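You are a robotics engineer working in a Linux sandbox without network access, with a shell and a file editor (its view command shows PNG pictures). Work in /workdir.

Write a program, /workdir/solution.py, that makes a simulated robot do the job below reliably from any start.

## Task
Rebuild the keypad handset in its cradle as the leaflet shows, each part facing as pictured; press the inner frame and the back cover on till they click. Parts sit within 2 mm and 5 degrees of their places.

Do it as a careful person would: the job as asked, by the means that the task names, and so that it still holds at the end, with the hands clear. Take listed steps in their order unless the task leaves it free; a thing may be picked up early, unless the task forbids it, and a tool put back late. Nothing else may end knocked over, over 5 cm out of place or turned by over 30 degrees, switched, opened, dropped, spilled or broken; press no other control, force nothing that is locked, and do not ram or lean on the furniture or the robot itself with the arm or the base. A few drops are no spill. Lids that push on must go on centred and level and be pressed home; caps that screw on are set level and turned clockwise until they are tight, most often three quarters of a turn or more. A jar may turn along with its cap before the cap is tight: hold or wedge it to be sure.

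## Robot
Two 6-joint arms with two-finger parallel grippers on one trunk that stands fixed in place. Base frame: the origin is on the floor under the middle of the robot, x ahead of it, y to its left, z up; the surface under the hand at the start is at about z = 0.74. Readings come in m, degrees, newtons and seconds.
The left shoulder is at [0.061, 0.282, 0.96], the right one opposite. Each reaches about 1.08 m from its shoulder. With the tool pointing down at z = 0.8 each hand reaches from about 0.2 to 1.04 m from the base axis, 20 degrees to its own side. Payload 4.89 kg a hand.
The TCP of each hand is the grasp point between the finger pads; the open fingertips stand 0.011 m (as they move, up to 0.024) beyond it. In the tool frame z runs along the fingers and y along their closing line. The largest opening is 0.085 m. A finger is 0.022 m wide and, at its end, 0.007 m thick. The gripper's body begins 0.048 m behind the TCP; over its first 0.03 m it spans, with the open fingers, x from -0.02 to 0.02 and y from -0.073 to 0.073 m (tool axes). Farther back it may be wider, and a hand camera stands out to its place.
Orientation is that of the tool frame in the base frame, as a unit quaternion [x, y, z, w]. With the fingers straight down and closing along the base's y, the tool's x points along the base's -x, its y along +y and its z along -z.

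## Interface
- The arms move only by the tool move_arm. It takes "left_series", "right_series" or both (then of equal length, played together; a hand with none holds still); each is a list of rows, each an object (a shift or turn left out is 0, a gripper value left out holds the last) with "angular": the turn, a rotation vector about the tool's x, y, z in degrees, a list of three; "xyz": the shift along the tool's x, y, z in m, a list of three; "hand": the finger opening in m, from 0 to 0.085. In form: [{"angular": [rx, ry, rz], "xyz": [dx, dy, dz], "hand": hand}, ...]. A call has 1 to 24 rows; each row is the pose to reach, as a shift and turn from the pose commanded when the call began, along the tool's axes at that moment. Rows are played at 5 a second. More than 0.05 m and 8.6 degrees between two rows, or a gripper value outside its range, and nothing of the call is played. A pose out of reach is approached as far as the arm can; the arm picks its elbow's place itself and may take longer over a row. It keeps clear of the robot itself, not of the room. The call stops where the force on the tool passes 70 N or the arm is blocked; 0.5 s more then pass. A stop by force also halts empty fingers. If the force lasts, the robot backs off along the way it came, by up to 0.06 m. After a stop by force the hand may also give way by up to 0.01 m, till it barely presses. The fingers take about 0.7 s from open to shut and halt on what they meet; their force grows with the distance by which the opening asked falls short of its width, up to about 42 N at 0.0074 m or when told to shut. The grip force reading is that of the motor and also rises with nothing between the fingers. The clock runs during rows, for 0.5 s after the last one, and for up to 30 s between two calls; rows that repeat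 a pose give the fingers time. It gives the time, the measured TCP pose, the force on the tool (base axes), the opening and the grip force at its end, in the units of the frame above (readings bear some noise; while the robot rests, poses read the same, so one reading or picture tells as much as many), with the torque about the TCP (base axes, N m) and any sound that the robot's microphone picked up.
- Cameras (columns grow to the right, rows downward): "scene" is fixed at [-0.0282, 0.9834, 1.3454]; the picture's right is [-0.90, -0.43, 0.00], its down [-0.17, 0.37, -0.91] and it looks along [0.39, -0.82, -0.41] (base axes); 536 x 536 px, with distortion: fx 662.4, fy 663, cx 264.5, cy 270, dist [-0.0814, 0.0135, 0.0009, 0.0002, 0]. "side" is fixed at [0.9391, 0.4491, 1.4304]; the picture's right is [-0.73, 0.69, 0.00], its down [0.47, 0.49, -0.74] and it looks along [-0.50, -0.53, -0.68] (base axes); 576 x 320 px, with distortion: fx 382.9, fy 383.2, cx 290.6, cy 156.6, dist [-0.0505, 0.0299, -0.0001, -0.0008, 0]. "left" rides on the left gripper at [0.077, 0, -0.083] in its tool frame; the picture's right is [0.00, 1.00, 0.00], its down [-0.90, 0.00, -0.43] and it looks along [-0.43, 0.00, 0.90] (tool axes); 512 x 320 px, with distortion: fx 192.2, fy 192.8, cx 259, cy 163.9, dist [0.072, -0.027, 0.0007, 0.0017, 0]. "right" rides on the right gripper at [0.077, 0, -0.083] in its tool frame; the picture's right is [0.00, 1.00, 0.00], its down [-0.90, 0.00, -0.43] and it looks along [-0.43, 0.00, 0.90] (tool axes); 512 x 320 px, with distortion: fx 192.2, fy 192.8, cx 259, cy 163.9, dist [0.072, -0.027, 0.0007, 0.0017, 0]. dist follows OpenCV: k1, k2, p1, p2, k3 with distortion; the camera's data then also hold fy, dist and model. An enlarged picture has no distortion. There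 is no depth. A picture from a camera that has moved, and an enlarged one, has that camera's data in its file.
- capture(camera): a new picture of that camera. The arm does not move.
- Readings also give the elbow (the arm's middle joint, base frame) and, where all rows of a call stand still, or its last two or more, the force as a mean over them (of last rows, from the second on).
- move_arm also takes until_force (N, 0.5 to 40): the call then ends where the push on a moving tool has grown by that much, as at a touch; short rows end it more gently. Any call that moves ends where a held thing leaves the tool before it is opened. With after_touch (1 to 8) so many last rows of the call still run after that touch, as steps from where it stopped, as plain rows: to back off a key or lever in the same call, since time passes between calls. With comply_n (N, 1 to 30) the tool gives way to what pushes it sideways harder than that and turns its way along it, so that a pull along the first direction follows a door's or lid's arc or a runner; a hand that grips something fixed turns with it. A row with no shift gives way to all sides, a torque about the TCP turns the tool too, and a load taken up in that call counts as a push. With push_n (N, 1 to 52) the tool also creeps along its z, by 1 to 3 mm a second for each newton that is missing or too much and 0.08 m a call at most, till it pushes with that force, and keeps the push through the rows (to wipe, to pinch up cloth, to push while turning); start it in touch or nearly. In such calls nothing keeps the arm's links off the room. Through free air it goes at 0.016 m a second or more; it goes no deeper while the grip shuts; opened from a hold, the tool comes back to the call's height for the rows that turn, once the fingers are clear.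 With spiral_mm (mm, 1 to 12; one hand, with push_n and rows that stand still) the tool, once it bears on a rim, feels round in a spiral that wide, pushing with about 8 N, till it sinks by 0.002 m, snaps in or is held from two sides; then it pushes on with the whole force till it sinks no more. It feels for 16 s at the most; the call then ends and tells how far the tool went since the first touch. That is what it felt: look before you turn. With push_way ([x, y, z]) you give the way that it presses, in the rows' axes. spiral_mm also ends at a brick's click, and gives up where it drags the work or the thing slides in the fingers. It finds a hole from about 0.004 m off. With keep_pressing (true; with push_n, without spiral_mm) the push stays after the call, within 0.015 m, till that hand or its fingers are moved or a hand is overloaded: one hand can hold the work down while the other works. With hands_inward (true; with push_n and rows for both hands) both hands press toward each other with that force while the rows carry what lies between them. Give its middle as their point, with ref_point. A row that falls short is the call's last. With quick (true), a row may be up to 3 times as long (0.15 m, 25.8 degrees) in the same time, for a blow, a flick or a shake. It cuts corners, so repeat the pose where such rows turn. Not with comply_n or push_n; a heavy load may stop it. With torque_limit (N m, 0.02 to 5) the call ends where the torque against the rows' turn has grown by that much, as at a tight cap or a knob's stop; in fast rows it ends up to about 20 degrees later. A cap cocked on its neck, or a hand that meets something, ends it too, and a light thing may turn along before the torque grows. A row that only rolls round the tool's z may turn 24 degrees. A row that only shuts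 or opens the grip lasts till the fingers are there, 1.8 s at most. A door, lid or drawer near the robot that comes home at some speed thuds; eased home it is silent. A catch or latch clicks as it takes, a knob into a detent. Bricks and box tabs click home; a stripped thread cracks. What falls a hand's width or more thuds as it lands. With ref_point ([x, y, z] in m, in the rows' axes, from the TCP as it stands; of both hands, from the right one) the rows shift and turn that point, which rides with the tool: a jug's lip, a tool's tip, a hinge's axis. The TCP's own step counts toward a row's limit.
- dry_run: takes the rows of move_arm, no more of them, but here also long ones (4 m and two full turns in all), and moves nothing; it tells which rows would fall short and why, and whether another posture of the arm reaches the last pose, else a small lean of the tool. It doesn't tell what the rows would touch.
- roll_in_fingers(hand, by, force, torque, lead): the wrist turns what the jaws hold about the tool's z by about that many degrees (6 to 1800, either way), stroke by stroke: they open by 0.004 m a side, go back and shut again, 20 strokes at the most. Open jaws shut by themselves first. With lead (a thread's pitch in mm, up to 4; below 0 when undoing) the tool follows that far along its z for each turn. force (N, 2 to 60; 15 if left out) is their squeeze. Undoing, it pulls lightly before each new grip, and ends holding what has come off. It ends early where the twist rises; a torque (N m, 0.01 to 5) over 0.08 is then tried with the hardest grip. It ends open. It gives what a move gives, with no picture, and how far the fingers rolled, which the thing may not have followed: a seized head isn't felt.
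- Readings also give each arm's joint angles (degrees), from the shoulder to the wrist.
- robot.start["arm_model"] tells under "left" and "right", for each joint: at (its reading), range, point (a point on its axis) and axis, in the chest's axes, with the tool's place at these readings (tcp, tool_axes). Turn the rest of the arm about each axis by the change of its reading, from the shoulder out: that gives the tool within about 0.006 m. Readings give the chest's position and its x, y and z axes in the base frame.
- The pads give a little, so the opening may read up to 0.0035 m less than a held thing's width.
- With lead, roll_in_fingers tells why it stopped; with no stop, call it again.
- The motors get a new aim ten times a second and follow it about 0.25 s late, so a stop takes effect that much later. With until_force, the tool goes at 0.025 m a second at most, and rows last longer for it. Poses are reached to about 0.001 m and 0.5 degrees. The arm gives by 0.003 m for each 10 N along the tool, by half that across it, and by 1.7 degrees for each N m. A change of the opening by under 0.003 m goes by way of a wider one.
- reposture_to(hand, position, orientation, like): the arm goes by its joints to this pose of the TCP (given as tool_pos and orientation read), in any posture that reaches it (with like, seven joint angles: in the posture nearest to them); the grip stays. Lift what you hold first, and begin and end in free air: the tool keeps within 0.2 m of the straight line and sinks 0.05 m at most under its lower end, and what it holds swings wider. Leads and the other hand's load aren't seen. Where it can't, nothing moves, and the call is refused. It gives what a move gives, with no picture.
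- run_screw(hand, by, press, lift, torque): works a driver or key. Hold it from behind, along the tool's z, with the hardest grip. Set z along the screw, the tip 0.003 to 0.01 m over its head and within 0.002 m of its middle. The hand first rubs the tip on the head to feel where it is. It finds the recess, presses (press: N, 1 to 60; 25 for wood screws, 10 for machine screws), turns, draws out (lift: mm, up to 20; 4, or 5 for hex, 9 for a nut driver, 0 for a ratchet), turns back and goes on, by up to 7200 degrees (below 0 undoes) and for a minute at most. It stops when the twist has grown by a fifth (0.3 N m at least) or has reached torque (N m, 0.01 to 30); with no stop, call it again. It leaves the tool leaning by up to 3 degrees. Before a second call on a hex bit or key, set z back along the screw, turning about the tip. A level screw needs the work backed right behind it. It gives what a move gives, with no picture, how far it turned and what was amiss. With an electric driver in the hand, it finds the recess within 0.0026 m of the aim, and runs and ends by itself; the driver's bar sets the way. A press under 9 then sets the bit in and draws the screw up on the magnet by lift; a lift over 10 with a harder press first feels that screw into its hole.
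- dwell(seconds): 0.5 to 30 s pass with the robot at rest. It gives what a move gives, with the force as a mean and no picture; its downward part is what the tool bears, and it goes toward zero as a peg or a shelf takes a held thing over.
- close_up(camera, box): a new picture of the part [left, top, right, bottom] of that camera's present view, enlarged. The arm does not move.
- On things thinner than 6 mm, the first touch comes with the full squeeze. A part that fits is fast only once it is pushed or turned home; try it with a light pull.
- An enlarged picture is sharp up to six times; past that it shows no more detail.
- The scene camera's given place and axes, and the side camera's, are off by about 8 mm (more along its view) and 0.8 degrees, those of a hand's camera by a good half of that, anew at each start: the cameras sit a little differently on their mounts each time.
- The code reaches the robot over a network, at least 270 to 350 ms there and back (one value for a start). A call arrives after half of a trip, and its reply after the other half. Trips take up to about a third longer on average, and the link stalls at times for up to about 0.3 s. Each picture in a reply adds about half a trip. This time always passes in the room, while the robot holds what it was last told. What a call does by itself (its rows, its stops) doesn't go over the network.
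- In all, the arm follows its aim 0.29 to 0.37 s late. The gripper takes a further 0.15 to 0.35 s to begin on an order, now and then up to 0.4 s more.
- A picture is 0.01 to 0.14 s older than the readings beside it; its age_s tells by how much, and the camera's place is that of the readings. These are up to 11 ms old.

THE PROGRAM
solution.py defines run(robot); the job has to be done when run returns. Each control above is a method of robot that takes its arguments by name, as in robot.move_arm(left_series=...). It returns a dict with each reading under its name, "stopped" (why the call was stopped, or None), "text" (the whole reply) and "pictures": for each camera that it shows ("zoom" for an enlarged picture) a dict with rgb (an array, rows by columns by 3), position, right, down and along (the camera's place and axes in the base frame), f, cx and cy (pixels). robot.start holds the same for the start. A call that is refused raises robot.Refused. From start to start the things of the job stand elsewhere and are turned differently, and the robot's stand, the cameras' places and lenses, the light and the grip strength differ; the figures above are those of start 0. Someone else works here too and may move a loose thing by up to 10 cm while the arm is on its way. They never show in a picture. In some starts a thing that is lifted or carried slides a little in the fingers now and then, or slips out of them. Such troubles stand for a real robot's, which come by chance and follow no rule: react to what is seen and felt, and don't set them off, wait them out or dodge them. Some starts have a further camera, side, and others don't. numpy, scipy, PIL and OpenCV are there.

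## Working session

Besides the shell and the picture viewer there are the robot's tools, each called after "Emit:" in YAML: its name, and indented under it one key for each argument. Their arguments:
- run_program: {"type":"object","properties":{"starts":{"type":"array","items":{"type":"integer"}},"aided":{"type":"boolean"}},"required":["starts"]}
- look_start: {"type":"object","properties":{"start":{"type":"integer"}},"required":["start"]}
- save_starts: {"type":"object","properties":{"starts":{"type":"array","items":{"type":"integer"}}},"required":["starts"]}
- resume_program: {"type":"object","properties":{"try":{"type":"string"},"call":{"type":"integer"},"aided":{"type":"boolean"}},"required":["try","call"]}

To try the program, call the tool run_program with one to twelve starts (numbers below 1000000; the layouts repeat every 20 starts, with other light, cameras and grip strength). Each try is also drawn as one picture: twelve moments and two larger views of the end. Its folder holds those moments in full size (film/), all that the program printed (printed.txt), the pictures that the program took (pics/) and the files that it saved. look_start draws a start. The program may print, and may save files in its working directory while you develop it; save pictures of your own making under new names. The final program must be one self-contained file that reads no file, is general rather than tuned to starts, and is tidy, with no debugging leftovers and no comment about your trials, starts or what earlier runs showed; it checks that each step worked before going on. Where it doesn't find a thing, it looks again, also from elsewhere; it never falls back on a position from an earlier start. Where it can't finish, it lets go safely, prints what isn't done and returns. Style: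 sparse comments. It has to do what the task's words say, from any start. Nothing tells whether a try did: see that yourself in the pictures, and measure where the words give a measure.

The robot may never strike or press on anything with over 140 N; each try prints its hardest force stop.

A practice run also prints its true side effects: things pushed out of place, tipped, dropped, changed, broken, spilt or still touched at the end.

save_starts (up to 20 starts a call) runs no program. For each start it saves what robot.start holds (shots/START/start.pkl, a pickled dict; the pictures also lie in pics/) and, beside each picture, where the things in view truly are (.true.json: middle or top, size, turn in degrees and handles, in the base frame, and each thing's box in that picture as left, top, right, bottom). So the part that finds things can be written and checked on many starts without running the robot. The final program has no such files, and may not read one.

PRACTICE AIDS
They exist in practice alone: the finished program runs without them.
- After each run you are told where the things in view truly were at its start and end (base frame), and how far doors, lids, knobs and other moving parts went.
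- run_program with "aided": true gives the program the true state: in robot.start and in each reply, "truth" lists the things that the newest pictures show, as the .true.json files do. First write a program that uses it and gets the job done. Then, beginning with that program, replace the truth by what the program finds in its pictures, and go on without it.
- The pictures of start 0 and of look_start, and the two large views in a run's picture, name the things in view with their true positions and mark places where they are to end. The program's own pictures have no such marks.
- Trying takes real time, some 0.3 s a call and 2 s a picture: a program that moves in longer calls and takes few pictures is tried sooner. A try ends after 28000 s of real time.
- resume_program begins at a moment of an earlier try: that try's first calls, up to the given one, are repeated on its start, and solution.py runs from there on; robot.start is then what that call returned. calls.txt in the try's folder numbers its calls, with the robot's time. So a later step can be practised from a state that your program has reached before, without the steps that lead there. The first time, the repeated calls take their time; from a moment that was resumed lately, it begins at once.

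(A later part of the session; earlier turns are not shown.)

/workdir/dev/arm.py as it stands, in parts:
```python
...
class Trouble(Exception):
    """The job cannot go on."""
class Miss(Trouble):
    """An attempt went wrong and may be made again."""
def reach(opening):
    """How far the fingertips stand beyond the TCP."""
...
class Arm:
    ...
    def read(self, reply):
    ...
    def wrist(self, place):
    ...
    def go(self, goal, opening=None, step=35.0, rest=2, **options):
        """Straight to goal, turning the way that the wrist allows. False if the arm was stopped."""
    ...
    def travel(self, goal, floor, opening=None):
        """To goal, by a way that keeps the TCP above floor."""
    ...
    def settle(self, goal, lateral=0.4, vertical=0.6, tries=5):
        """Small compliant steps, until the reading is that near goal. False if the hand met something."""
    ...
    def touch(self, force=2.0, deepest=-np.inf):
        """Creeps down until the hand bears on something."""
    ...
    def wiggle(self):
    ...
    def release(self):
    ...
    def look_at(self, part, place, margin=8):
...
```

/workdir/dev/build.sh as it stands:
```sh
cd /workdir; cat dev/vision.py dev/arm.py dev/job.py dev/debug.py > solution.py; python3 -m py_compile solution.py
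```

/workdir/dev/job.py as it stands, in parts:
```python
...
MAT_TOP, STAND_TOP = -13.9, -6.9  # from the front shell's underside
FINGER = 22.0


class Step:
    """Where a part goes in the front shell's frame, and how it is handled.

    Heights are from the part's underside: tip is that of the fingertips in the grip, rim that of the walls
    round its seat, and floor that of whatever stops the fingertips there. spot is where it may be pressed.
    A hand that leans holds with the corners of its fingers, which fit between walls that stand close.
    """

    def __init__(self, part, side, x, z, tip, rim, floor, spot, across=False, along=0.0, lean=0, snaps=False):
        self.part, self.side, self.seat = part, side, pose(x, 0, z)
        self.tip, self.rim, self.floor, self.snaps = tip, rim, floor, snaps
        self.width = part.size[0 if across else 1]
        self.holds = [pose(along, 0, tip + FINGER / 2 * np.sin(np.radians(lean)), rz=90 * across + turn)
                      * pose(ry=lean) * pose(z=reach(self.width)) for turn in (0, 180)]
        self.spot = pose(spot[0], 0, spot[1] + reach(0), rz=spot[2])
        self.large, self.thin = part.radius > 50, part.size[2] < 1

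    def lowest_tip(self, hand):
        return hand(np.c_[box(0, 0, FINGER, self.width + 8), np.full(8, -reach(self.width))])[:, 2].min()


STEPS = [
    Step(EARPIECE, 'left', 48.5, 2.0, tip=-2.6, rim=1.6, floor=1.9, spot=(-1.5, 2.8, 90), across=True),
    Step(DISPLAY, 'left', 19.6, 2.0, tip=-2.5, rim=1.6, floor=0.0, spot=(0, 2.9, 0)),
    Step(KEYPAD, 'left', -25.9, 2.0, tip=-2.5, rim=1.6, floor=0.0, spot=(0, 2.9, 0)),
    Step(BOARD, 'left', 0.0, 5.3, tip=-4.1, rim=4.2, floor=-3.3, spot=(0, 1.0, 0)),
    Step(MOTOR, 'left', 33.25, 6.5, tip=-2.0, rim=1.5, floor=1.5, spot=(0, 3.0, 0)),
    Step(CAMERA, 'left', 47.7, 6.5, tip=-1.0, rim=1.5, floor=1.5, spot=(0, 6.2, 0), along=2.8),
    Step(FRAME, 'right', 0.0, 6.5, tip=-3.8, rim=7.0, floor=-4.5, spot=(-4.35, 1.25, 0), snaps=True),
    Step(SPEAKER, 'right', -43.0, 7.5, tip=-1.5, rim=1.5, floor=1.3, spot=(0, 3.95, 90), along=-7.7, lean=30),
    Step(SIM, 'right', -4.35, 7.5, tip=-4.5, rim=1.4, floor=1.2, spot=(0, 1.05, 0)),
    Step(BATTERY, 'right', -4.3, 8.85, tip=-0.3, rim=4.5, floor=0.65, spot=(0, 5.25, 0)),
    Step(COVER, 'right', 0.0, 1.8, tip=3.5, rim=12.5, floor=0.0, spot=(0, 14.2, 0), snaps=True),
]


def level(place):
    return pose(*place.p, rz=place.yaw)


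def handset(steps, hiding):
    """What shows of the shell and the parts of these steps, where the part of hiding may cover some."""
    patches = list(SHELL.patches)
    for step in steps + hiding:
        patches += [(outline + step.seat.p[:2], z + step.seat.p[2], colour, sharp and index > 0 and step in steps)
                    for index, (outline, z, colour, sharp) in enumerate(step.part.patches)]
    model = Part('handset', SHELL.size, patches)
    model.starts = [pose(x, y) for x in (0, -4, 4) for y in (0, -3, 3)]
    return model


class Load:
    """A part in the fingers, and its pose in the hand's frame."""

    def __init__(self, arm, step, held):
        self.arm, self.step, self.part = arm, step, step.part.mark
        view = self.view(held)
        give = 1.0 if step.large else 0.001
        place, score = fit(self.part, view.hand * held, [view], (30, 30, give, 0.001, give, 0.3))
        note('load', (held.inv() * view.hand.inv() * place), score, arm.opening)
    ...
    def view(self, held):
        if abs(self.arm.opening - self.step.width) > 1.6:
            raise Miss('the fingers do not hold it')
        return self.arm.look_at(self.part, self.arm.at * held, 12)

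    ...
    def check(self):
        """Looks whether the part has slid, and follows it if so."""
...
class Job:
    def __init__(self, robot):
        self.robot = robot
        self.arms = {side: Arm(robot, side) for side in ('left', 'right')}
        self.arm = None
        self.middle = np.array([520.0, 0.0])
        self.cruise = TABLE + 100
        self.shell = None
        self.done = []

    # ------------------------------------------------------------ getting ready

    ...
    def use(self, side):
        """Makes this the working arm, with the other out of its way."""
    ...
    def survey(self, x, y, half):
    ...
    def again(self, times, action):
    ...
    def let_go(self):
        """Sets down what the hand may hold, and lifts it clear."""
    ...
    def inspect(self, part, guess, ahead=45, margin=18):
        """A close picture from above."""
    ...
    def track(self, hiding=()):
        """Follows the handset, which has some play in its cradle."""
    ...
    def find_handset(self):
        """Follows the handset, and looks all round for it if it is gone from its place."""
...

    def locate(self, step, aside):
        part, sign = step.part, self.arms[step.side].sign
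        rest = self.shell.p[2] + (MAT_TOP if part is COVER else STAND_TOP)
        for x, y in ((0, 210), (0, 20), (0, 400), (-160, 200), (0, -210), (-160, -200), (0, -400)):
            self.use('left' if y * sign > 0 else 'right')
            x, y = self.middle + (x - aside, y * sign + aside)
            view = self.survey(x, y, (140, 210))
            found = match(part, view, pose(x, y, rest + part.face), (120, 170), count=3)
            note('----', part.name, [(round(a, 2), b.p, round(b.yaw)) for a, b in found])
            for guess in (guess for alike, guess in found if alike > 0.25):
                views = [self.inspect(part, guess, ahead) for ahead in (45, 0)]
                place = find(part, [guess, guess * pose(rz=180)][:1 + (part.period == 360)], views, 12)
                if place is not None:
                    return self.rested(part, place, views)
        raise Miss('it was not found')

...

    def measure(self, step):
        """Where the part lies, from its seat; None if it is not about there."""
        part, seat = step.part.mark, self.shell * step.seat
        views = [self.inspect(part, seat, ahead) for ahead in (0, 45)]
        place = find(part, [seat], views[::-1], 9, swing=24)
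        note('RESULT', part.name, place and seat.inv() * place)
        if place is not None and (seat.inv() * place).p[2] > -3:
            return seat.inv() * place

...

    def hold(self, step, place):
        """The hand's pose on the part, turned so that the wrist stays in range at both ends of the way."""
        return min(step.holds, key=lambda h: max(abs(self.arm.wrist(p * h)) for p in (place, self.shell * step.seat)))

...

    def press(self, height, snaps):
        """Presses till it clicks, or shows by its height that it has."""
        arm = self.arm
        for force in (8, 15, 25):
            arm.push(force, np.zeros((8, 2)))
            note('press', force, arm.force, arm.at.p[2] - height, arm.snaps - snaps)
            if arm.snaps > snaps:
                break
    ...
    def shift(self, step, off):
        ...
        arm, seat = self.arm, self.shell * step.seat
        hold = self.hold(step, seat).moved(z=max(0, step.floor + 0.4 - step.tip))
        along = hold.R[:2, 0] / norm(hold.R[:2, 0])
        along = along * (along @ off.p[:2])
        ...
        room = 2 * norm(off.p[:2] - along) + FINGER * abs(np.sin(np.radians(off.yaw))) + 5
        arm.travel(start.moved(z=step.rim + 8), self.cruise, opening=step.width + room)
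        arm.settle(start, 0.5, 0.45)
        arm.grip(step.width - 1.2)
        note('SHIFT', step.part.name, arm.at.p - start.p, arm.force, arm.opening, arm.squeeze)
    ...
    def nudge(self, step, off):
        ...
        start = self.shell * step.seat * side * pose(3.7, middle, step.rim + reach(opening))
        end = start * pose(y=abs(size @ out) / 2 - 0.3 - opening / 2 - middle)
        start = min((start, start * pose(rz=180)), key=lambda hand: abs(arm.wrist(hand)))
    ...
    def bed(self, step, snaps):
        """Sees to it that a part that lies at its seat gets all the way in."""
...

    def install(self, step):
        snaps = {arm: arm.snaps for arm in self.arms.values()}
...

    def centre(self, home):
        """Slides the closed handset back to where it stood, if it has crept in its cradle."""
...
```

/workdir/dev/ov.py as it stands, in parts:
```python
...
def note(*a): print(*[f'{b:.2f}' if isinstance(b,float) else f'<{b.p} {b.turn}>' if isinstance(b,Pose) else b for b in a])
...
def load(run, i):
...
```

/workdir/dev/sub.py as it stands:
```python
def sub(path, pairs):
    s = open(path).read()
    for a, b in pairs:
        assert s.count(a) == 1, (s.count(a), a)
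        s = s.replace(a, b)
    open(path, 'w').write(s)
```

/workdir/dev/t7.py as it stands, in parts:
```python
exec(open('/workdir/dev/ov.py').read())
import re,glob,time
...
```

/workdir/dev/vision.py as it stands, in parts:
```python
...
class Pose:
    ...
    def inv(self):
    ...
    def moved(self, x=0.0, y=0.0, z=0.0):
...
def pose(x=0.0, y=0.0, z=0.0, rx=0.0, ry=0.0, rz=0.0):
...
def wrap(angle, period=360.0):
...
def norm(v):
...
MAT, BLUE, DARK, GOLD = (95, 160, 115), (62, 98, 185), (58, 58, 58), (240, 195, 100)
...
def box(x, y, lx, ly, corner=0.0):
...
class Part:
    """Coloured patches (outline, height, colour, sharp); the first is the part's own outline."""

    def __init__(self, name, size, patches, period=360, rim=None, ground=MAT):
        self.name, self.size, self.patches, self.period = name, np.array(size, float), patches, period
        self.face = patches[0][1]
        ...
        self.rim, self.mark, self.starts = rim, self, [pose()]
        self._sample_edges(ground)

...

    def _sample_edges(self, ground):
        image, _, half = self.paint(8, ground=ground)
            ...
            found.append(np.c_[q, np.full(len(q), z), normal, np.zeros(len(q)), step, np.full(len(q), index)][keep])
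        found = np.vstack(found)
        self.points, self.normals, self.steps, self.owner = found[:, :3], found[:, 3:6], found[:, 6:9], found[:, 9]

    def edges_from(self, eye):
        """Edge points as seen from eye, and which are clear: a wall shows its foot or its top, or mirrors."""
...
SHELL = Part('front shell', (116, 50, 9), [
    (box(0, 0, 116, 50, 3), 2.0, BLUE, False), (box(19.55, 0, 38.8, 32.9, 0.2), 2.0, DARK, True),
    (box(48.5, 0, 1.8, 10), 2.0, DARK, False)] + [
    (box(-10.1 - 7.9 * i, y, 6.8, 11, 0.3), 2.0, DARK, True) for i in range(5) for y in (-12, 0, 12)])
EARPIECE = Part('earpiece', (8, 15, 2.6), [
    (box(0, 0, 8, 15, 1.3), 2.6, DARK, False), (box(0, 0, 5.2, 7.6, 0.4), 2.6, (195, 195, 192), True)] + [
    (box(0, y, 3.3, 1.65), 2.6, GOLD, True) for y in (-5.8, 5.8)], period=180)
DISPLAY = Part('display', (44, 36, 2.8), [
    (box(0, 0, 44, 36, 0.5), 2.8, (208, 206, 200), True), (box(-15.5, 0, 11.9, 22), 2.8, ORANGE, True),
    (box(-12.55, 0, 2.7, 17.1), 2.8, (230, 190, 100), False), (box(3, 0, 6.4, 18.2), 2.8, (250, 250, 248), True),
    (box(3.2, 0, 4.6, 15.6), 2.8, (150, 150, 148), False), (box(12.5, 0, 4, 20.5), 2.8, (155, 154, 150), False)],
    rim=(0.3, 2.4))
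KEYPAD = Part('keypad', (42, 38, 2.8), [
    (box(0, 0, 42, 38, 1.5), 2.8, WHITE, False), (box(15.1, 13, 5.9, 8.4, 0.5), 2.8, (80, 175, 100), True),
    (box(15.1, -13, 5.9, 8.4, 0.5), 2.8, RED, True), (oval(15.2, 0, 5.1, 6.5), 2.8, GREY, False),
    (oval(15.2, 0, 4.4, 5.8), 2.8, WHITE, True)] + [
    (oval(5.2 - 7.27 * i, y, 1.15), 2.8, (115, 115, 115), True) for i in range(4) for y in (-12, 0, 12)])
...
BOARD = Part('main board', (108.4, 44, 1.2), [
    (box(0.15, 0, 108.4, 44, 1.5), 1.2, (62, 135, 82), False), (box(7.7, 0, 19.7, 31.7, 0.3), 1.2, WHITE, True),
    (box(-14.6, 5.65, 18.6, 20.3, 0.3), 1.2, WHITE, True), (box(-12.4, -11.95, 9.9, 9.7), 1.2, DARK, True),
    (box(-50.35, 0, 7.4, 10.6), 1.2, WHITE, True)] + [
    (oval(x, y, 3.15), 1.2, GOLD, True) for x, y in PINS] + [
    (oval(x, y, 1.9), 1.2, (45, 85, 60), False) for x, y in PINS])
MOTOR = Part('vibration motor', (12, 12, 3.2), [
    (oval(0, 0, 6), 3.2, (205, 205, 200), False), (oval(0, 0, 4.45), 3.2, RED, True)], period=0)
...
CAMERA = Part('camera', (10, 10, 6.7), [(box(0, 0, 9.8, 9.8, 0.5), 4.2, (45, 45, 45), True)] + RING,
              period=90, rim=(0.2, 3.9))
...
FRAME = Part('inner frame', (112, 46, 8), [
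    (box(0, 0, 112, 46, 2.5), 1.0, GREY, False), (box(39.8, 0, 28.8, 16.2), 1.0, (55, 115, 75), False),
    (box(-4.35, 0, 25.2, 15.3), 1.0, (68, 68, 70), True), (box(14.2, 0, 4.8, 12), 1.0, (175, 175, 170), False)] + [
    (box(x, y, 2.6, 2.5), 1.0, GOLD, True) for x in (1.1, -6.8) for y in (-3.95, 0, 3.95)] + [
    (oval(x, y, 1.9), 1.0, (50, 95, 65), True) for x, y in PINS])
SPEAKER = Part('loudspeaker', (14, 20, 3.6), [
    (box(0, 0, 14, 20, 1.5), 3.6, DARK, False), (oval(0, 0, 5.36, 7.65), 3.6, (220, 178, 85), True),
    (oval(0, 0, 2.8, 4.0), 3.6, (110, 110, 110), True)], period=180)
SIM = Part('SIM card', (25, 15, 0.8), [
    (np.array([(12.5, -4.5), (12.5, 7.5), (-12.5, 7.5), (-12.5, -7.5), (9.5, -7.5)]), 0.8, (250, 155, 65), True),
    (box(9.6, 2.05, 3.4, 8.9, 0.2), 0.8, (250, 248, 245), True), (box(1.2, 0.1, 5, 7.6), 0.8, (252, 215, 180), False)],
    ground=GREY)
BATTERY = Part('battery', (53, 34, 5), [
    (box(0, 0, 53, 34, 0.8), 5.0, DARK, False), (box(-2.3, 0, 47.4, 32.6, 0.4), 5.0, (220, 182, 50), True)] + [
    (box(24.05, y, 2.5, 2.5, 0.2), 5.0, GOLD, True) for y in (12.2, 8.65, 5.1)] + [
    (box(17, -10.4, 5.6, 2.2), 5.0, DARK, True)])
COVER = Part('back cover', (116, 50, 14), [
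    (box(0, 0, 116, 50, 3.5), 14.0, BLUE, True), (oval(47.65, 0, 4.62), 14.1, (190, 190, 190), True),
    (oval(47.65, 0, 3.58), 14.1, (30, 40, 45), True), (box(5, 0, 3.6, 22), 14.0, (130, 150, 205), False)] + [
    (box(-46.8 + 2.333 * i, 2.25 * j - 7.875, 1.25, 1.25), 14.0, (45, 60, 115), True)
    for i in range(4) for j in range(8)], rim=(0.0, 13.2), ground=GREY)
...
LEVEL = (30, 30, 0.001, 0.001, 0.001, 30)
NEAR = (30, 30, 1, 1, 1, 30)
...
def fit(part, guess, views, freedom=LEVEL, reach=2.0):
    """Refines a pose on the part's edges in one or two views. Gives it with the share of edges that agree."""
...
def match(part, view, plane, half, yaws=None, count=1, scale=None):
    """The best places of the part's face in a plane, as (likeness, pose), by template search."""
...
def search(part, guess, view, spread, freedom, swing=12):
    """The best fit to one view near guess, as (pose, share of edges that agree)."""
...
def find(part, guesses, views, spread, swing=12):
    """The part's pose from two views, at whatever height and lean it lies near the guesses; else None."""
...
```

```bash
cd /workdir; for d in runs/01[6-9]* runs/020* runs/027* runs/029*; do awk -v n=$(basename $d) '/---- /{match($0,/---- [a-zA-Z ]+/); p=substr($0,RSTART+5,RLENGTH-6)} /gripped/{g++} /left the tool|do not hold|turned in the/{s=s" | "p" g"g" "$1" "substr($0,index($0,"]")+2,45)} END{printf "%s grips=%d%s\n", n, g, s}' $d/log.txt; done | sed 's/  */ /g' | cut -c1-260
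```

```text
016_start2 grips=6
016_start3 grips=6
016_start4 grips=6
017_start10 grips=11
017_start11 grips=12 | display g2 [79 >> (stopped in row 1 (left hand): the held
017_start12 grips=9 | display g2 [79 >> (stopped in row 4 (left hand): the held
017_start14 grips=9
017_start2 grips=11
017_start3 grips=11
017_start4 grips=11
017_start5 grips=11
017_start6 grips=11
017_start7 grips=11
017_start8 grips=3 | keypad g3 [109 >> (stopped in row 3 (left hand): the held
017_start9 grips=13 | inner frame g7 [229 >> (stopped in row 4 (right hand): the hel | SIM card g9 [278 >> (stopped in row 4 (right hand): the hel
018_start0 grips=4
018_start11 grips=4
018_start12 grips=4
018_start13 grips=4
018_start15 grips=4 | main board g3 [112 >> (stopped in row 3 (left hand): the held
018_start16 grips=4
018_start17 grips=4
018_start18 grips=4
018_start3 grips=4
018_start4 grips=4
018_start8 grips=3
018_start9 grips=4
019_start2 grips=5
019_start3 grips=4
020_start11 grips=12 | battery g10 [422 >> (stopped in row 4 (right hand): the hel
020_start12 grips=11
020_start13 grips=9 | vibration motor g6 [285 MISS the fingers do not hold it
020_start14 grips=11
020_start15 grips=11
020_start16 grips=11
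020_start17 grips=9
020_start2 grips=11
020_start6 grips=12
020_start7 grips=10 | loudspeaker g9 [395 MISS the fingers do not hold it | loudspeaker g9 [477 >> (heard: pop stopped in row 2 (right han | loudspeaker g10 [553 MISS the fingers do not hold it | loudspeaker g10 [554 >> (stopped in row 3 (right hand): the hel
020_start8 grips=11
020_start9 grips=10 | loudspeaker g9 [537 MISS the fingers do not hold it | loudspeaker g10 [681 MISS the fingers do not hold it
027_start20 grips=9
027_start21 grips=11
027_start22 grips=0
027_start23 grips=16
027_start24 grips=9
027_start25 grips=11
027_start26 grips=9
027_start27 grips=16
027_start28 grips=11
027_start29 grips=12 | display g2 [107 >> (stopped in row 1 (left hand): the held
029_start22 grips=4
029_start28 grips=4
029_start30 grips=4
029_start31 grips=4 | main board g1 [57 >> (stopped in row 3 (left hand): the held
029_start32 grips=2 | inner frame g2 [129 >> (stopped in row 6 (right hand): the hel
029_start33 grips=4
029_start34 grips=4
029_start35 grips=4
029_start36 grips=4
029_start37 grips=4
029_start38 grips=4 | main board g1 [59 MISS the fingers do not hold it
029_start39 grips=4
```

```bash
cd /workdir; python3 dev/mont.py /tmp/m.png 3 1 0 runs/029_start31/v046.png runs/029_start31/v049.png runs/029_start31/v052.png runs/029_start32/v041.png runs/029_start32/v042.png runs/029_start32/v044.png
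```

```text
(no output)
```

View /tmp/m.png

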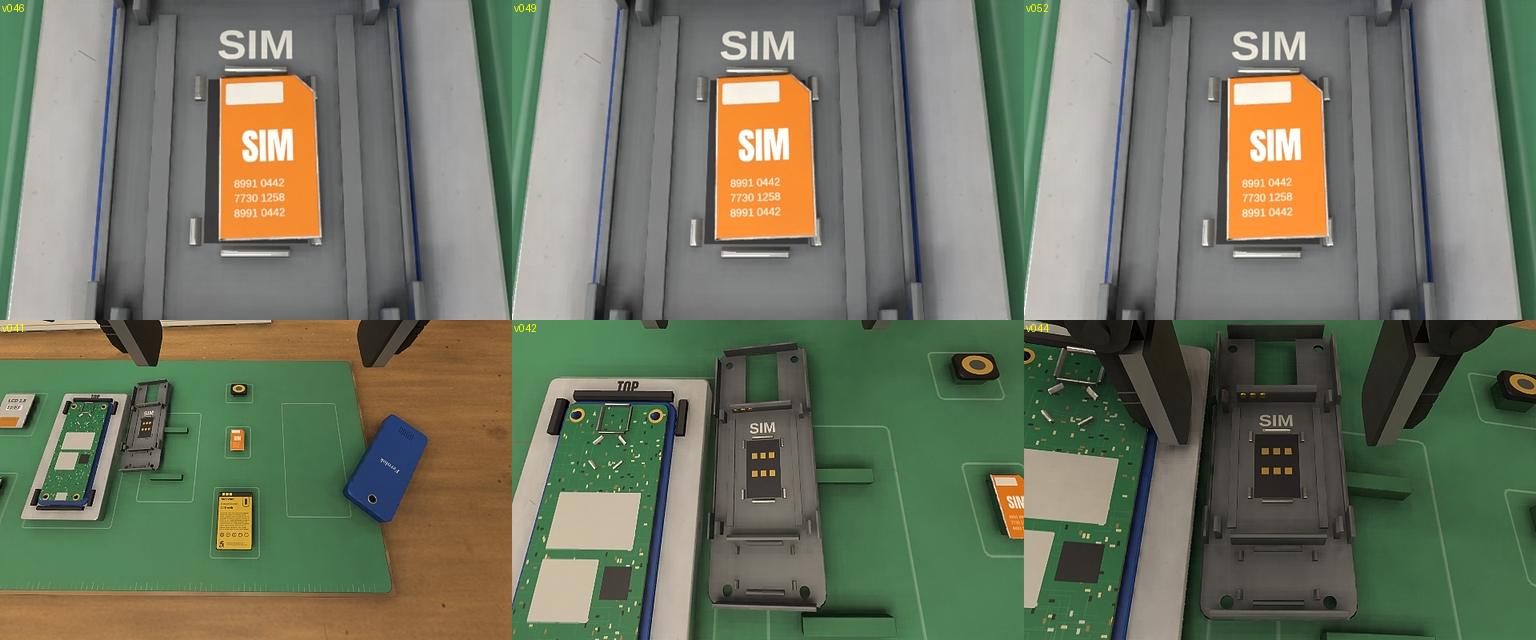

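```bash
cd /workdir; for x in 017_start11:79 017_start12:79 017_start8:109 017_start9:229 017_start9:278 018_start15:112 020_start11:422 027_start29:107 020_start13:285; do r=${x%:*}; n=${x#*:}; echo "== $x"; awk -v n=$n '{ if ($1 ~ /^[0-9]+$/) c=$1; if (c>=n-1 && c<=n && $1 ~ /^[0-9]+$/) print substr($0,1,135); if (c>n && c<n+14 && /TRUE/ && k++<2) print }' runs/$r/trace.txt; done; python3 dev/mont.py /tmp/m.png 2 1.5 0 runs/029_start32/v012.png runs/029_start32/v013.png runs/029_start32/v041.png runs/020_start12/v$(grep -m1 -e "---- camera" runs/020_start12/log.txt | sed -E 's/^\[[0-9]+ v([0-9]+).*/\1/' | xargs printf %03d).png
```

```text
== 017_start11:79
78 147.7 left 3 [ 30.03 -96.     0.56] [-0.11 -0.   -0.59] None {} -> [431.4  -2.4 812. ] [-1.1, 0.6, 0.1] 0.0314 0.1 []
79 148.7 left 3 [-0.69  2.31 16.01] [0.23 0.12 0.32] None {} -> [431.2  -2.  811.7] [0.0, 0.4, 0.5] 0.0338 0.1 ['stopped in row 1 (left
      TRUE silver display [432.   0. 766.] (-90.0, 2)
      TRUE silver display [431.   0. 767.] (-90.0, 2)
== 017_start12:79
78 close_up {'camera': 'left', 'box': [195, 160, 325, 242]} []
79 142.5 left 4 [ -0.09   0.01 -36.11] [0. 0. 0.] None {} -> [463.8 144.8 805. ] [0.0, 0.7, 0.2] 0.0334 0.1 ['stopped in row 4 (left ha
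      TRUE silver display [463. 146. 756.] (-88.0, 0)
      TRUE silver display [463. 146. 757.] (-88.0, 0)
== 017_start8:109
108 182.5 left 4 [ -0.01  -0.09 -37.08] [0. 0. 0.] None {} -> [462.9 145.1 814.1] [-0.1, 0.4, -0.4] 0.0386 8.0 []
109 184.2 left 3 [-24.82 -94.85   0.36] [-0.11 -0.   -1.  ] None {} -> [485.8  54.4 812.9] [-0.6, -0.2, 0.1] 0.034 0.0 ['stopped in row
      TRUE white keypad [482.  97. 759.] (-90.0, 30)
== 017_start9:229
228 close_up {'camera': 'right', 'box': [114, 103, 392, 277]} []
229 357.0 right 4 [  0.09   0.23 -36.49] [0. 0. 0.] None {} -> [512.4 -94.1 788.3] [0.8, -0.4, 0.1] 0.0433 0.1 ['stopped in row 4 (righ
      TRUE grey inner frame [513. -94. 759.] (-90.0, 0)
== 017_start9:278
277 close_up {'camera': 'right', 'box': [209, 175, 299, 231]} []
278 434.1 right 4 [ -0.07   0.   -36.78] [0. 0. 0.] None {} -> [ 527.7 -170.1  813.6] [0.2, -0.1, -0.2] 0.0113 0.1 ['stopped in row 4 (
      TRUE orange sim card [ 529. -170.  755.] (-89.0, 0)
      TRUE orange sim card [ 529. -170.  756.] (-89.0, 0)
== 018_start15:112
111 179.6 left 3 [-99.43   0.76   0.86] [-0.25 -0.07 -0.25] None {} -> [413.7 294.8 815. ] [0.5, 0.0, -0.3] 0.0444 6.8 []
112 181.2 left 3 [ 1.27  0.28 32.92] [-0.33  0.11  0.21] None {} -> [410.9 295.5 783.4] [-0.2, -0.2, 0.5] 0.0406 0.2 ['stopped in row 3
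      TRUE green main board [411. 295. 756.] (-90.0, 0)
      TRUE small black earpiece [488. 215. 757.] (-90.0, 0)
== 020_start11:422
421 close_up {'camera': 'right', 'box': [201, 156, 340, 243]} []
422 718.1 right 4 [ -0.16   0.05 -36.18] [0. 0. 0.] None {} -> [ 343.6 -171.   813.4] [-0.1, 0.1, 0.2] 0.031 0.0 ['stopped in row 4 (ri
      TRUE yellow battery [ 344. -169.  758.] (-93.0, 0)
== 027_start29:107
106 187.7 left 2 [0. 0. 0.] [0. 0. 0.] 0.0348 {} -> [534.6  -0.1 787.4] [-0.1, 0.2, 0.3] 0.036 7.3 []
107 188.7 left 1 [ 1.88 -0.03  0.  ] [0. 0. 0.] None {'comply_n': 8, 'until_force': 6} -> [534.7  -0.1 787.4] [-0.5, -0.5, 0.0] 0.036 2
      TRUE silver display [535.   0. 766.] (-90.0, 2)
== 020_start13:285
284 476.6 left 4 [ 1.01 -0.05 12.1 ] [0. 0. 0.] None {'comply_n': 8, 'until_force': 6} -> [446.5  44.1 794.7] [0.0, -0.1, 1.5] 0.0198 0
285 478.4 left 2 [0. 0. 0.] [0. 0. 0.] 0.009 {} -> [446.5  44.  794.7] [0.3, 0.2, 1.0] 0.0097 0.1 []
      TRUE white keypad [387.  50. 765.] (-90.0, 0)
      TRUE round vibration motor [446.  50. 770.] (-92.0, 0)
```

View /tmp/m.png

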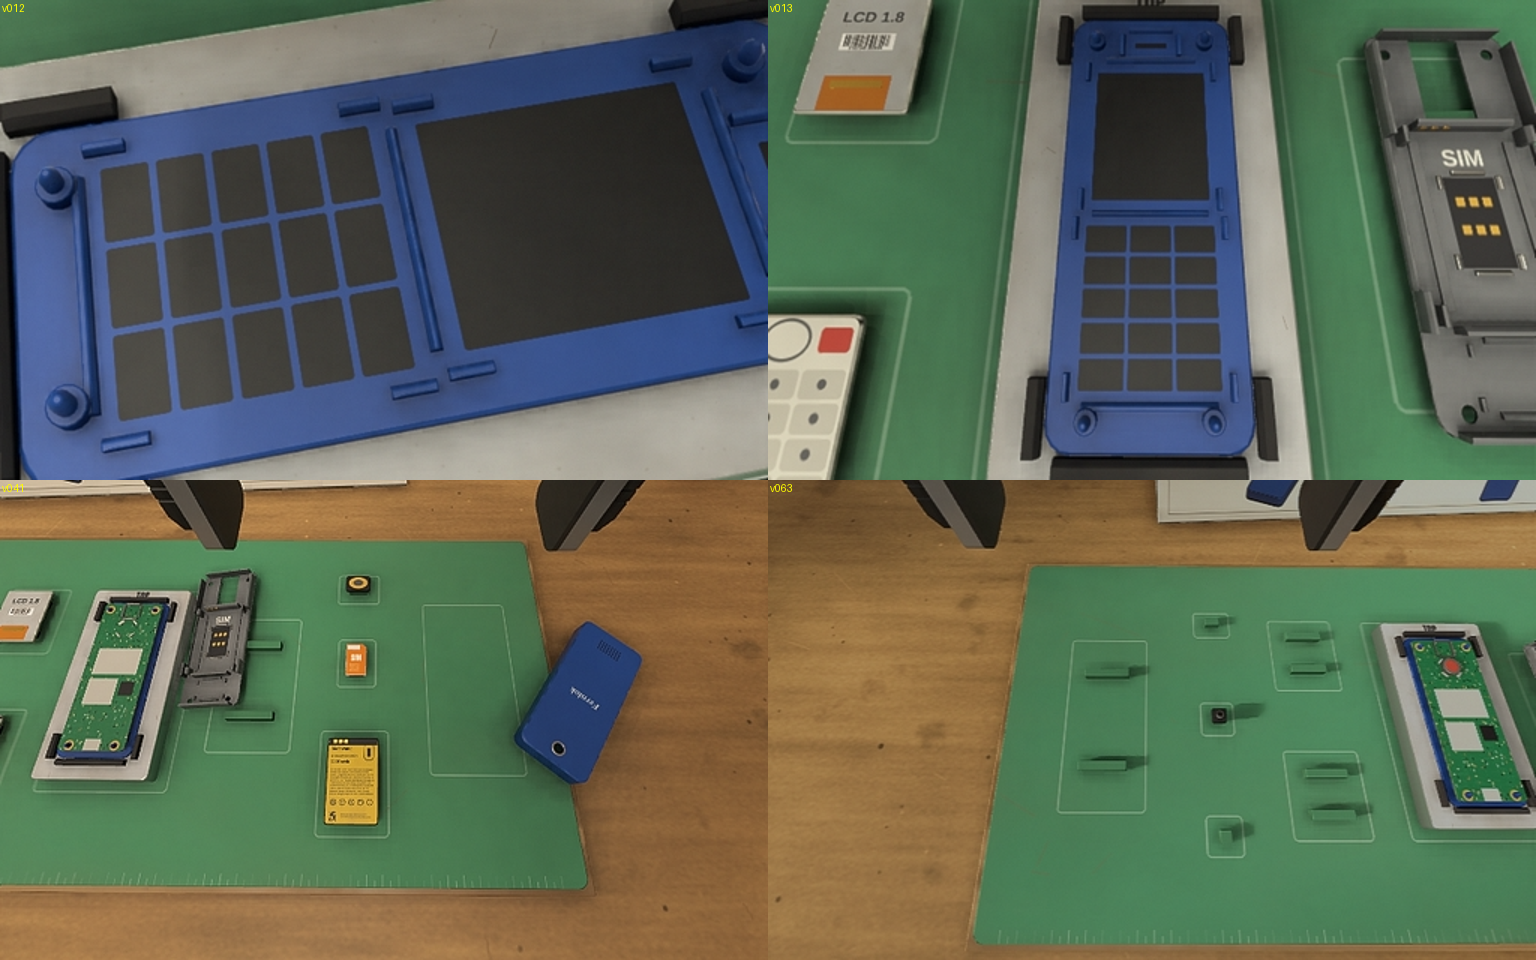

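```bash
cd /workdir; cp dev/job.py dev/job_v5.py; python3 - <<'EOF'
exec(open('dev/sub.py').read())
s=open('dev/job.py').read()
def between(a,b,new):
    global s
    i=s.index(a); j=s.index(b,i)
    s=s[:i]+new+s[j:]

between('class Step:', 'STEPS = [', '''class Grip:
    """A way to hold a part, with the fingertips at the height tip from its underside.

    A hand that leans holds with the corners of its fingers, which fit between walls that stand close.
    """

    def __init__(self, part, tip, turn=0, along=0.0, lean=0):
        self.width = part.size[0 if turn == 90 else 1]
        self.depth = part.size[2] - tip
        middle = pose(rz=turn) * pose(along, 0, tip + FINGER / 2 * np.sin(np.radians(lean)))
        self.hands = [middle * pose(rz=way) * pose(ry=lean) * pose(z=reach(self.width)) for way in (0, 180)]

    def lowest_tip(self, hand, spread=8):
        return hand(np.c_[box(0, 0, FINGER, self.width + spread), np.full(8, -reach(self.width))])[:, 2].min()


class Step:
    """Where a part goes in the front shell's frame, and how it is handled.

    Heights are from the part's underside: rim is that of the walls round its seat, and floor that of whatever
    stops the fingertips there. spot is where it may be pressed: along it, how high, and with the hand how turned.
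    """

    def __init__(self, part, side, x, z, rim, floor, spot, snaps=False, **grip):
        self.part, self.side, self.seat = part, side, pose(x, 0, z)
        self.rim, self.floor, self.snaps = rim, floor, snaps
        self.spot = pose(spot[0], 0, spot[1] + reach(0), rz=spot[2])
        self.large, self.thin = part.radius > 50, part.size[2] < 1
        self.grip = Grip(part, **grip)
        self.spare_grips = [Grip(part, -2, turn, along * part.size[1 if turn == 90 else 0])
                            for along in (0, 0.3, -0.3) for turn in ((90, 0) if part.period else (90, 45, 135, 0))
                            if not (self.large and turn)]


''')
between('STEPS = [', 'def level(', '''STEPS = [
    Step(EARPIECE, 'left', 48.5, 2.0, rim=1.6, floor=1.9, spot=(-1.5, 2.8, 90), tip=-2.6, turn=90),
    Step(DISPLAY, 'left', 19.6, 2.0, rim=1.6, floor=0.0, spot=(0, 2.9, 0), tip=-2.5),
    Step(KEYPAD, 'left', -25.9, 2.0, rim=1.6, floor=0.0, spot=(0, 2.9, 0), tip=-2.5),
    Step(BOARD, 'left', 0.0, 5.3, rim=4.2, floor=-3.3, spot=(0, 1.0, 0), tip=-4.1),
    Step(MOTOR, 'left', 33.25, 6.5, rim=1.5, floor=1.5, spot=(0, 3.0, 0), tip=-2.0),
    Step(CAMERA, 'left', 47.7, 6.5, rim=1.5, floor=1.5, spot=(0, 6.2, 0), tip=-1.0, along=2.8),
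    Step(FRAME, 'right', 0.0, 6.5, rim=7.0, floor=-4.5, spot=(-4.35, 1.25, 0), snaps=True, tip=-3.8),
    Step(SPEAKER, 'right', -43.0, 7.5, rim=1.5, floor=1.3, spot=(0, 3.95, 90), tip=-1.5, along=-7.7, lean=30),
    Step(SIM, 'right', -4.35, 7.5, rim=1.4, floor=1.2, spot=(0, 1.05, 0), tip=-4.5),
    Step(BATTERY, 'right', -4.3, 8.85, rim=4.5, floor=0.65, spot=(0, 5.25, 0), tip=-0.3),
    Step(COVER, 'right', 0.0, 1.8, rim=12.5, floor=0.0, spot=(0, 14.2, 0), snaps=True, tip=3.5),
]


''')
between('def handset(', 'class Load:', '''def handset(steps, hiding):
    """What shows of the shell and the parts of these steps, away from the seats of those in hiding."""
    patches = SHELL.patches + [(outline + step.seat.p[:2], z + step.seat.p[2], colour, sharp and index > 0)
                               for step in steps for index, (outline, z, colour, sharp) in enumerate(step.part.patches)]
    hidden = [(step.seat.p[:2], step.part.size[:2] / 2 + 2.5) for step in hiding]
    model = Part('handset', SHELL.size, sorted(patches, key=lambda patch: patch[1]), hidden=hidden)
    model.starts = [pose(x, y) for x in (0, -4, 4) for y in (0, -3, 3)]
    return model


''')
s=s.replace("abs(self.arm.opening - self.step.width)","abs(self.arm.opening - self.step.grip.width)")
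s=s.replace("        self.done = []\n","        self.done = []\n        self.stands = {}\n")

between('    def locate(self', '    def measure(self', '''    def locate(self, step, aside, lost):
        """Looks for the part where it was lost, if so, and then all over the table."""
        part, sign = step.part, self.arms[step.side].sign
        rest = self.shell.p[2] + (MAT_TOP if part is COVER else STAND_TOP)
        areas = [] if lost is None else [(self.arm.side, lost, np.array([60, 80]))]
        areas += [('left' if y * sign > 0 else 'right', self.middle + (x - aside, y * sign + aside), np.array([120, 170]))
                  for x, y in ((0, 210), (0, 20), (0, 400), (-160, 200), (0, -210), (-160, -200), (0, -400))]
        for side, (x, y), half in areas:
            self.use(side)
            view = self.survey(x, y, half + (20, 40))
            found = match(part, view, pose(x, y, rest + part.face), half, count=3)
            note('----', part.name, [(round(a, 2), b.p, round(b.yaw)) for a, b in found])
            for guess in (guess for alike, guess in found if alike > 0.2):
                views = [self.inspect(part, guess, ahead) for ahead in (45, 0)]
                place = find(part, [guess, guess * pose(rz=180)][:1 + (part.period == 360)], views, 12)
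                if place is not None:
                    return self.rested(step, place, views)
        raise Miss('it was not found')

    def rested(self, step, place, views):
        """The pose made level, if the part lies flat on a stand or on the mat."""
        part = step.part
        if part.period < 360:
            place = place * pose(rz=wrap(place.yaw, part.period or 0.01) - place.yaw)
        for top in (STAND_TOP, MAT_TOP):
            height = self.shell.p[2] + top
            if abs(place.p[2] - height - 0.3) < 1.8 and place.tilt < np.clip(60 / part.radius, 1.5, 5):
                place = fit(part, level(Pose((*place.p[:2], height), place.R)), views[:1])[0]
                if top == STAND_TOP:
                    self.stands.setdefault(step, place)
        note('LIES', place)
        return place

''')

between('    def hold(self', '    def press(self', '''    def hand_for(self, step, grip, place):
        """The hand's pose on the part, turned so that the wrist stays in range at both ends of the way."""
        return min(grip.hands, key=lambda h: max(abs(self.arm.wrist(p * h)) for p in (place, self.shell * step.seat)))

    def reach_for(self, step, grip, place):
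        """The hand's pose on the part, raised as far as the ground under it requires."""
        hand = place * self.hand_for(step, grip, place)
        underside = place(np.c_[box(0, 0, *step.part.size[:2]), np.zeros(8)])[:, 2].min()
        lift = min(self.shell.p[2] + MAT_TOP, underside) - grip.lowest_tip(hand, 22)
        return hand.moved(*(place.R[:, 2] * max(lift, 0) / place.R[2, 2]))

    def pick(self, step, place):
        """Takes the part by the first grip that finds room. Gives its pose in the hand, and if that fits its seat."""
        arm, part = self.arm, step.part
        depth = lambda grip, hand: part.size[2] - grip.lowest_tip(place.inv() * hand)
        grips = [step.grip] + step.spare_grips * (step in self.stands)
        grips.sort(key=lambda grip: -min(round(depth(grip, self.reach_for(step, grip, place)), 1), 2.4))
        for grip in grips:
            above = (place * self.hand_for(step, grip, place)).moved(*(place.R[:, 2] * (grip.depth + 7)))
            arm.travel(above, self.cruise, opening=grip.width + 8)
            place, score = fit(part, place, [arm.look_at(part, place)], NEAR if step.large else LEVEL)
            note('before', place, score, grips.index(grip), grip is step.grip, grip.width)
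            if score < 0.45:
                raise Miss('it is no longer where it was seen')
            goal = self.reach_for(step, grip, place)
            if not arm.settle(goal, 0.7, 0.45):
                note('met something', arm.at.p - goal.p, arm.force, depth(grip, arm.at))
            if -1 < depth(grip, arm.at) < 2.4:
                arm.touch(1.5, goal.p[2] - 1.5)
            if depth(grip, arm.at) > min(1.5, 0.6 * part.size[2]):
                break
            arm.go(above, step=10, rest=0)
        else:
            raise Miss('the fingers found no room beside it')
        # A firm pinch on a narrow edge would squeeze the part out.
        deep = depth(grip, arm.at)
        arm.grip(grip.width - np.clip(deep + 0.3, 1.2, 3))
        arm.loaded = True
        held = Pose((arm.at.inv() * place).p * (1, 0, 1), self.hand_for(step, grip, place).inv().R)
        note('gripped', arm.opening, arm.squeeze, deep)
        return held, grip is step.grip and (deep > min(grip.depth - 1, 4.4) or step not in self.stands)

    def lift(self, step, held):
        """Raises the part till it and the fingers clear the handset. Gives the height at which to carry it."""
        arm = self.arm
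        top = max([SHELL.size[2]] + [done.seat.p[2] + done.part.size[2] for done in self.done])
        height = self.shell.p[2] + top + 7 + max(0, -step.grip.lowest_tip(held.inv())) + held.inv().p[2]
        dip = step.part.radius * np.sin(np.radians((arm.at * held).tilt))
        arm.go(Pose((*arm.at.p[:2], max(height, arm.at.p[2] + 12) + dip), arm.at.R), step=10, rest=0)
        return height

    def set_back(self, step, held):
        """Lays the part on its stand, where it can be gripped well."""
        arm, hand = self.arm, self.stands[step] * held.inv()
        arm.travel(hand.moved(z=8), self.lift(step, held))
        arm.settle(hand.moved(z=1), 0.6, 0.6)
        note('SETBACK', arm.at.p - hand.p, arm.opening, arm.squeeze)
        arm.release()

    def put(self, step, load, retry):
        arm = self.arm
        above = lambda height: (seat * load.held.inv()).moved(z=height)
        gap = lambda: max(0, step.floor - step.grip.lowest_tip(load.held.inv()))
        deep = lambda: (seat.inv() * load.check()).p[2] < gap() + 1.2 + step.snaps
        carry = self.lift(step, load.held)
        for attempt in range(3):
            if step.large and (attempt or retry):
                self.track()
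            seat = self.shell * step.seat
            arm.travel(above(max(step.rim, gap()) + 7), carry)
            load.check()
            if gap() > step.rim:
                # The fingers find no room lower down, so the part falls the last few millimetres.
                arm.settle(above(gap() + 0.9), 0.3, 0.7, tries=10)
                note('DROP', seat.inv() * arm.at * load.held, (arm.at * load.held).p, arm.force, arm.stopped)
                break
            arm.settle(above(step.rim + 1.5), 0.4, 0.8)
            arm.touch(2)
            if deep() or attempt == 2:
                break
            note('WIGGLE', seat.inv() * arm.at * load.held, arm.force)
            arm.wiggle()
            arm.touch(2)
            if deep():
                break
        note('down', seat.inv() * arm.at * load.held, arm.force, arm.snaps)
        arm.release()

''')
between('    def install(self', '    def centre(self', '''    def fetch(self, step, attempt, lost):
        """Brings the part to its seat, or to its stand if it cannot be gripped well where it lies."""
        self.use(step.side)
        off = self.measure(step) if attempt else None
        if off is None:
            if not (attempt and step.large):
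                self.find_handset()
            place = self.locate(step, 25 * (attempt % 3), lost)
        elif step.thin and norm(off.p[:2]) < 5:
            return
        else:
            place = self.shell * step.seat * off
        held, fits = self.pick(step, place)
        if fits:
            self.put(step, Load(self.arm, step, held), attempt > 0)
        else:
            self.set_back(step, held)

    def install(self, step):
        snaps, lost = {arm: arm.snaps for arm in self.arms.values()}, None
        for attempt in range(ATTEMPTS):
            try:
                self.fetch(step, attempt, lost)
            except Miss as miss:
                note('MISS', miss)
                self.let_go()
            lost = self.arm.at.p[:2]
            if self.again(3, lambda: self.bed(step, snaps[self.arm])):
                return
        raise Trouble(f'the {step.part.name} could not be brought into its place')

''')
s=s.replace("FINGER = 22.0\n","FINGER = 22.0\nATTEMPTS = 8\n")
open('dev/job.py','w').write(s)
sub('dev/job.py',[
("""        hold = self.hold(step, seat).moved(z=max(0, step.floor + 0.4 - step.tip))
""","""        hold = self.hand_for(step, step.grip, seat)
        hold = hold.moved(z=max(0, step.floor + 0.4 - step.grip.lowest_tip(hold)))
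"""),
("opening=step.width + room","opening=step.grip.width + room"),
("arm.grip(step.width - 1.2)","arm.grip(step.grip.width - 1.2)"),
("abs(size @ out) / 2 - 0.3 - opening","abs(size @ out) / 2 - 0.6 - opening"),
])
sub('dev/vision.py',[
("period=360, rim=None, ground=MAT):\n        self.name","period=360, rim=None, ground=MAT, hidden=()):\n        self.name"),
("self._sample_edges(ground)","self._sample_edges(ground, hidden)"),
("def _sample_edges(self, ground):","def _sample_edges(self, ground, hidden):"),
("        found = np.vstack(found)\n","        found = np.vstack(found)\n        for middle, half in hidden:\n            found = found[(np.abs(found[:, :2] - middle) > half).any(1)]\n"),
])
EOF
grep -n "step\.\(width\|tip\|holds\|lowest\)" dev/job.py; sh dev/build.sh
cat > /tmp/q.py <<'EOF'
exec(open('/workdir/dev/ov.py').read())
import re,glob
# replay every track view with the new model
for run in ['/workdir/runs/029_start31','/workdir/runs/029_start34','/workdir/runs/027_start21','/workdir/runs/027_start23','/workdir/runs/027_start28']:
    steps=STEPS if '027' in run else [s for s in STEPS if s.part in (BOARD,FRAME,SIM,COVER)]
    L=open(run+'/log.txt').read().splitlines(); out=[]
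    for i,l in enumerate(L):
        m=re.match(r'\[\d+ v(\d+) \d+s\] track.*> ([\d.]+) \[(.*?)\]',l)
        if not m: continue
        hid=any('SHIFT' in k or 'nudged' in k for k in L[i-2:i])
        nxt=[re.search(r'(?:----|find) (\D+?) [\d(]',k) for k in L[i+1:]]; nxt=[k[1] for k in nxt if k]
        if not nxt: continue
        k=[s.part.name for s in steps].index(nxt[0])
        if steps[k].part not in (FRAME,SPEAKER,SIM,BATTERY,COVER,CAMERA,MOTOR) or 'aside' in l: continue
        old=np.array([float(v) for v in m[3].split()])
        model=handset(steps[:k],[steps[k]] if hid else [])
        p,s=fit(model,pose(*old),[load(run,int(m[1]))],LEVEL,3.0)
        out.append(f"{nxt[0][:5]}{'*'*hid} {old[0]%50-13:.1f},{(old[1]+25)%50-25:.1f} s{m[2]} -> {p.p[0]%50-13:.1f},{(p.p[1]+25)%50-25:.1f},y{p.yaw:.1f} s{s:.2f}")
    print(run[-11:],' | '.join(out[:14]))
EOF
python3 /tmp/q.py
```

```text
029_start31 inner -0.7,0.5 s0.95 -> -0.7,0.5,y-0.2 s0.95 | SIM c -0.2,0.4 s0.87 -> -0.2,0.4,y-0.3 s0.87 | SIM c* -0.4,0.5 s0.43 -> -0.6,0.5,y-0.3 s0.81 | SIM c* 0.6,-0.4 s0.52 -> -0.0,0.8,y-0.2 s0.86 | SIM c* 0.7,-0.7 s0.54 -> 0.0,0.5,y-0.2 s0.88 | SIM c* 0.5,-0.3 s0.55 -> -0.2,0.8,y-0.2 s0.77 | SIM c* 0.8,-0.5 s0.45 -> 0.0,0.7,y-0.2 s0.81 | SIM c* 0.8,-0.3 s0.54 -> 0.1,0.8,y-0.3 s0.85 | SIM c* 0.9,-0.2 s0.56 -> 0.1,1.0,y-0.2 s0.71 | SIM c* 0.9,-0.4 s0.55 -> 0.2,0.8,y-0.2 s0.69 | SIM c* 0.4,0.8 s0.48 -> 0.4,0.8,y-0.2 s0.82 | back  0.9,0.3 s0.63 -> 0.9,0.3,y-0.0 s0.63
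029_start34 inner 0.0,0.1 s0.89 -> 0.0,0.1,y-0.3 s0.89 | SIM c 0.0,0.4 s0.76 -> 0.0,0.4,y0.3 s0.76 | SIM c* 0.3,0.4 s0.55 -> 0.3,0.4,y0.2 s0.76 | SIM c* 0.2,0.6 s0.52 -> 0.2,0.6,y0.2 s0.67 | SIM c* 0.3,0.6 s0.43 -> 0.3,0.6,y0.1 s0.51 | SIM c* 0.4,0.7 s0.44 -> 0.4,0.6,y0.2 s0.57 | SIM c* -0.2,-0.6 s0.49 -> -0.3,0.7,y0.1 s0.53 | SIM c* 0.0,-0.5 s0.55 -> -0.1,0.8,y0.2 s0.57 | SIM c* -0.2,-0.5 s0.52 -> -0.2,0.6,y0.2 s0.58 | SIM c* 0.1,0.4 s0.54 -> 0.1,0.7,y0.1 s0.53 | back  0.3,0.3 s0.61 -> 0.3,0.2,y-0.3 s0.61Traceback (most recent call last):
  File "/tmp/q.py", line 13, in <module>
    k=[s.part.name for s in steps].index(nxt[0])
ValueError: 'lens' is not in list
```

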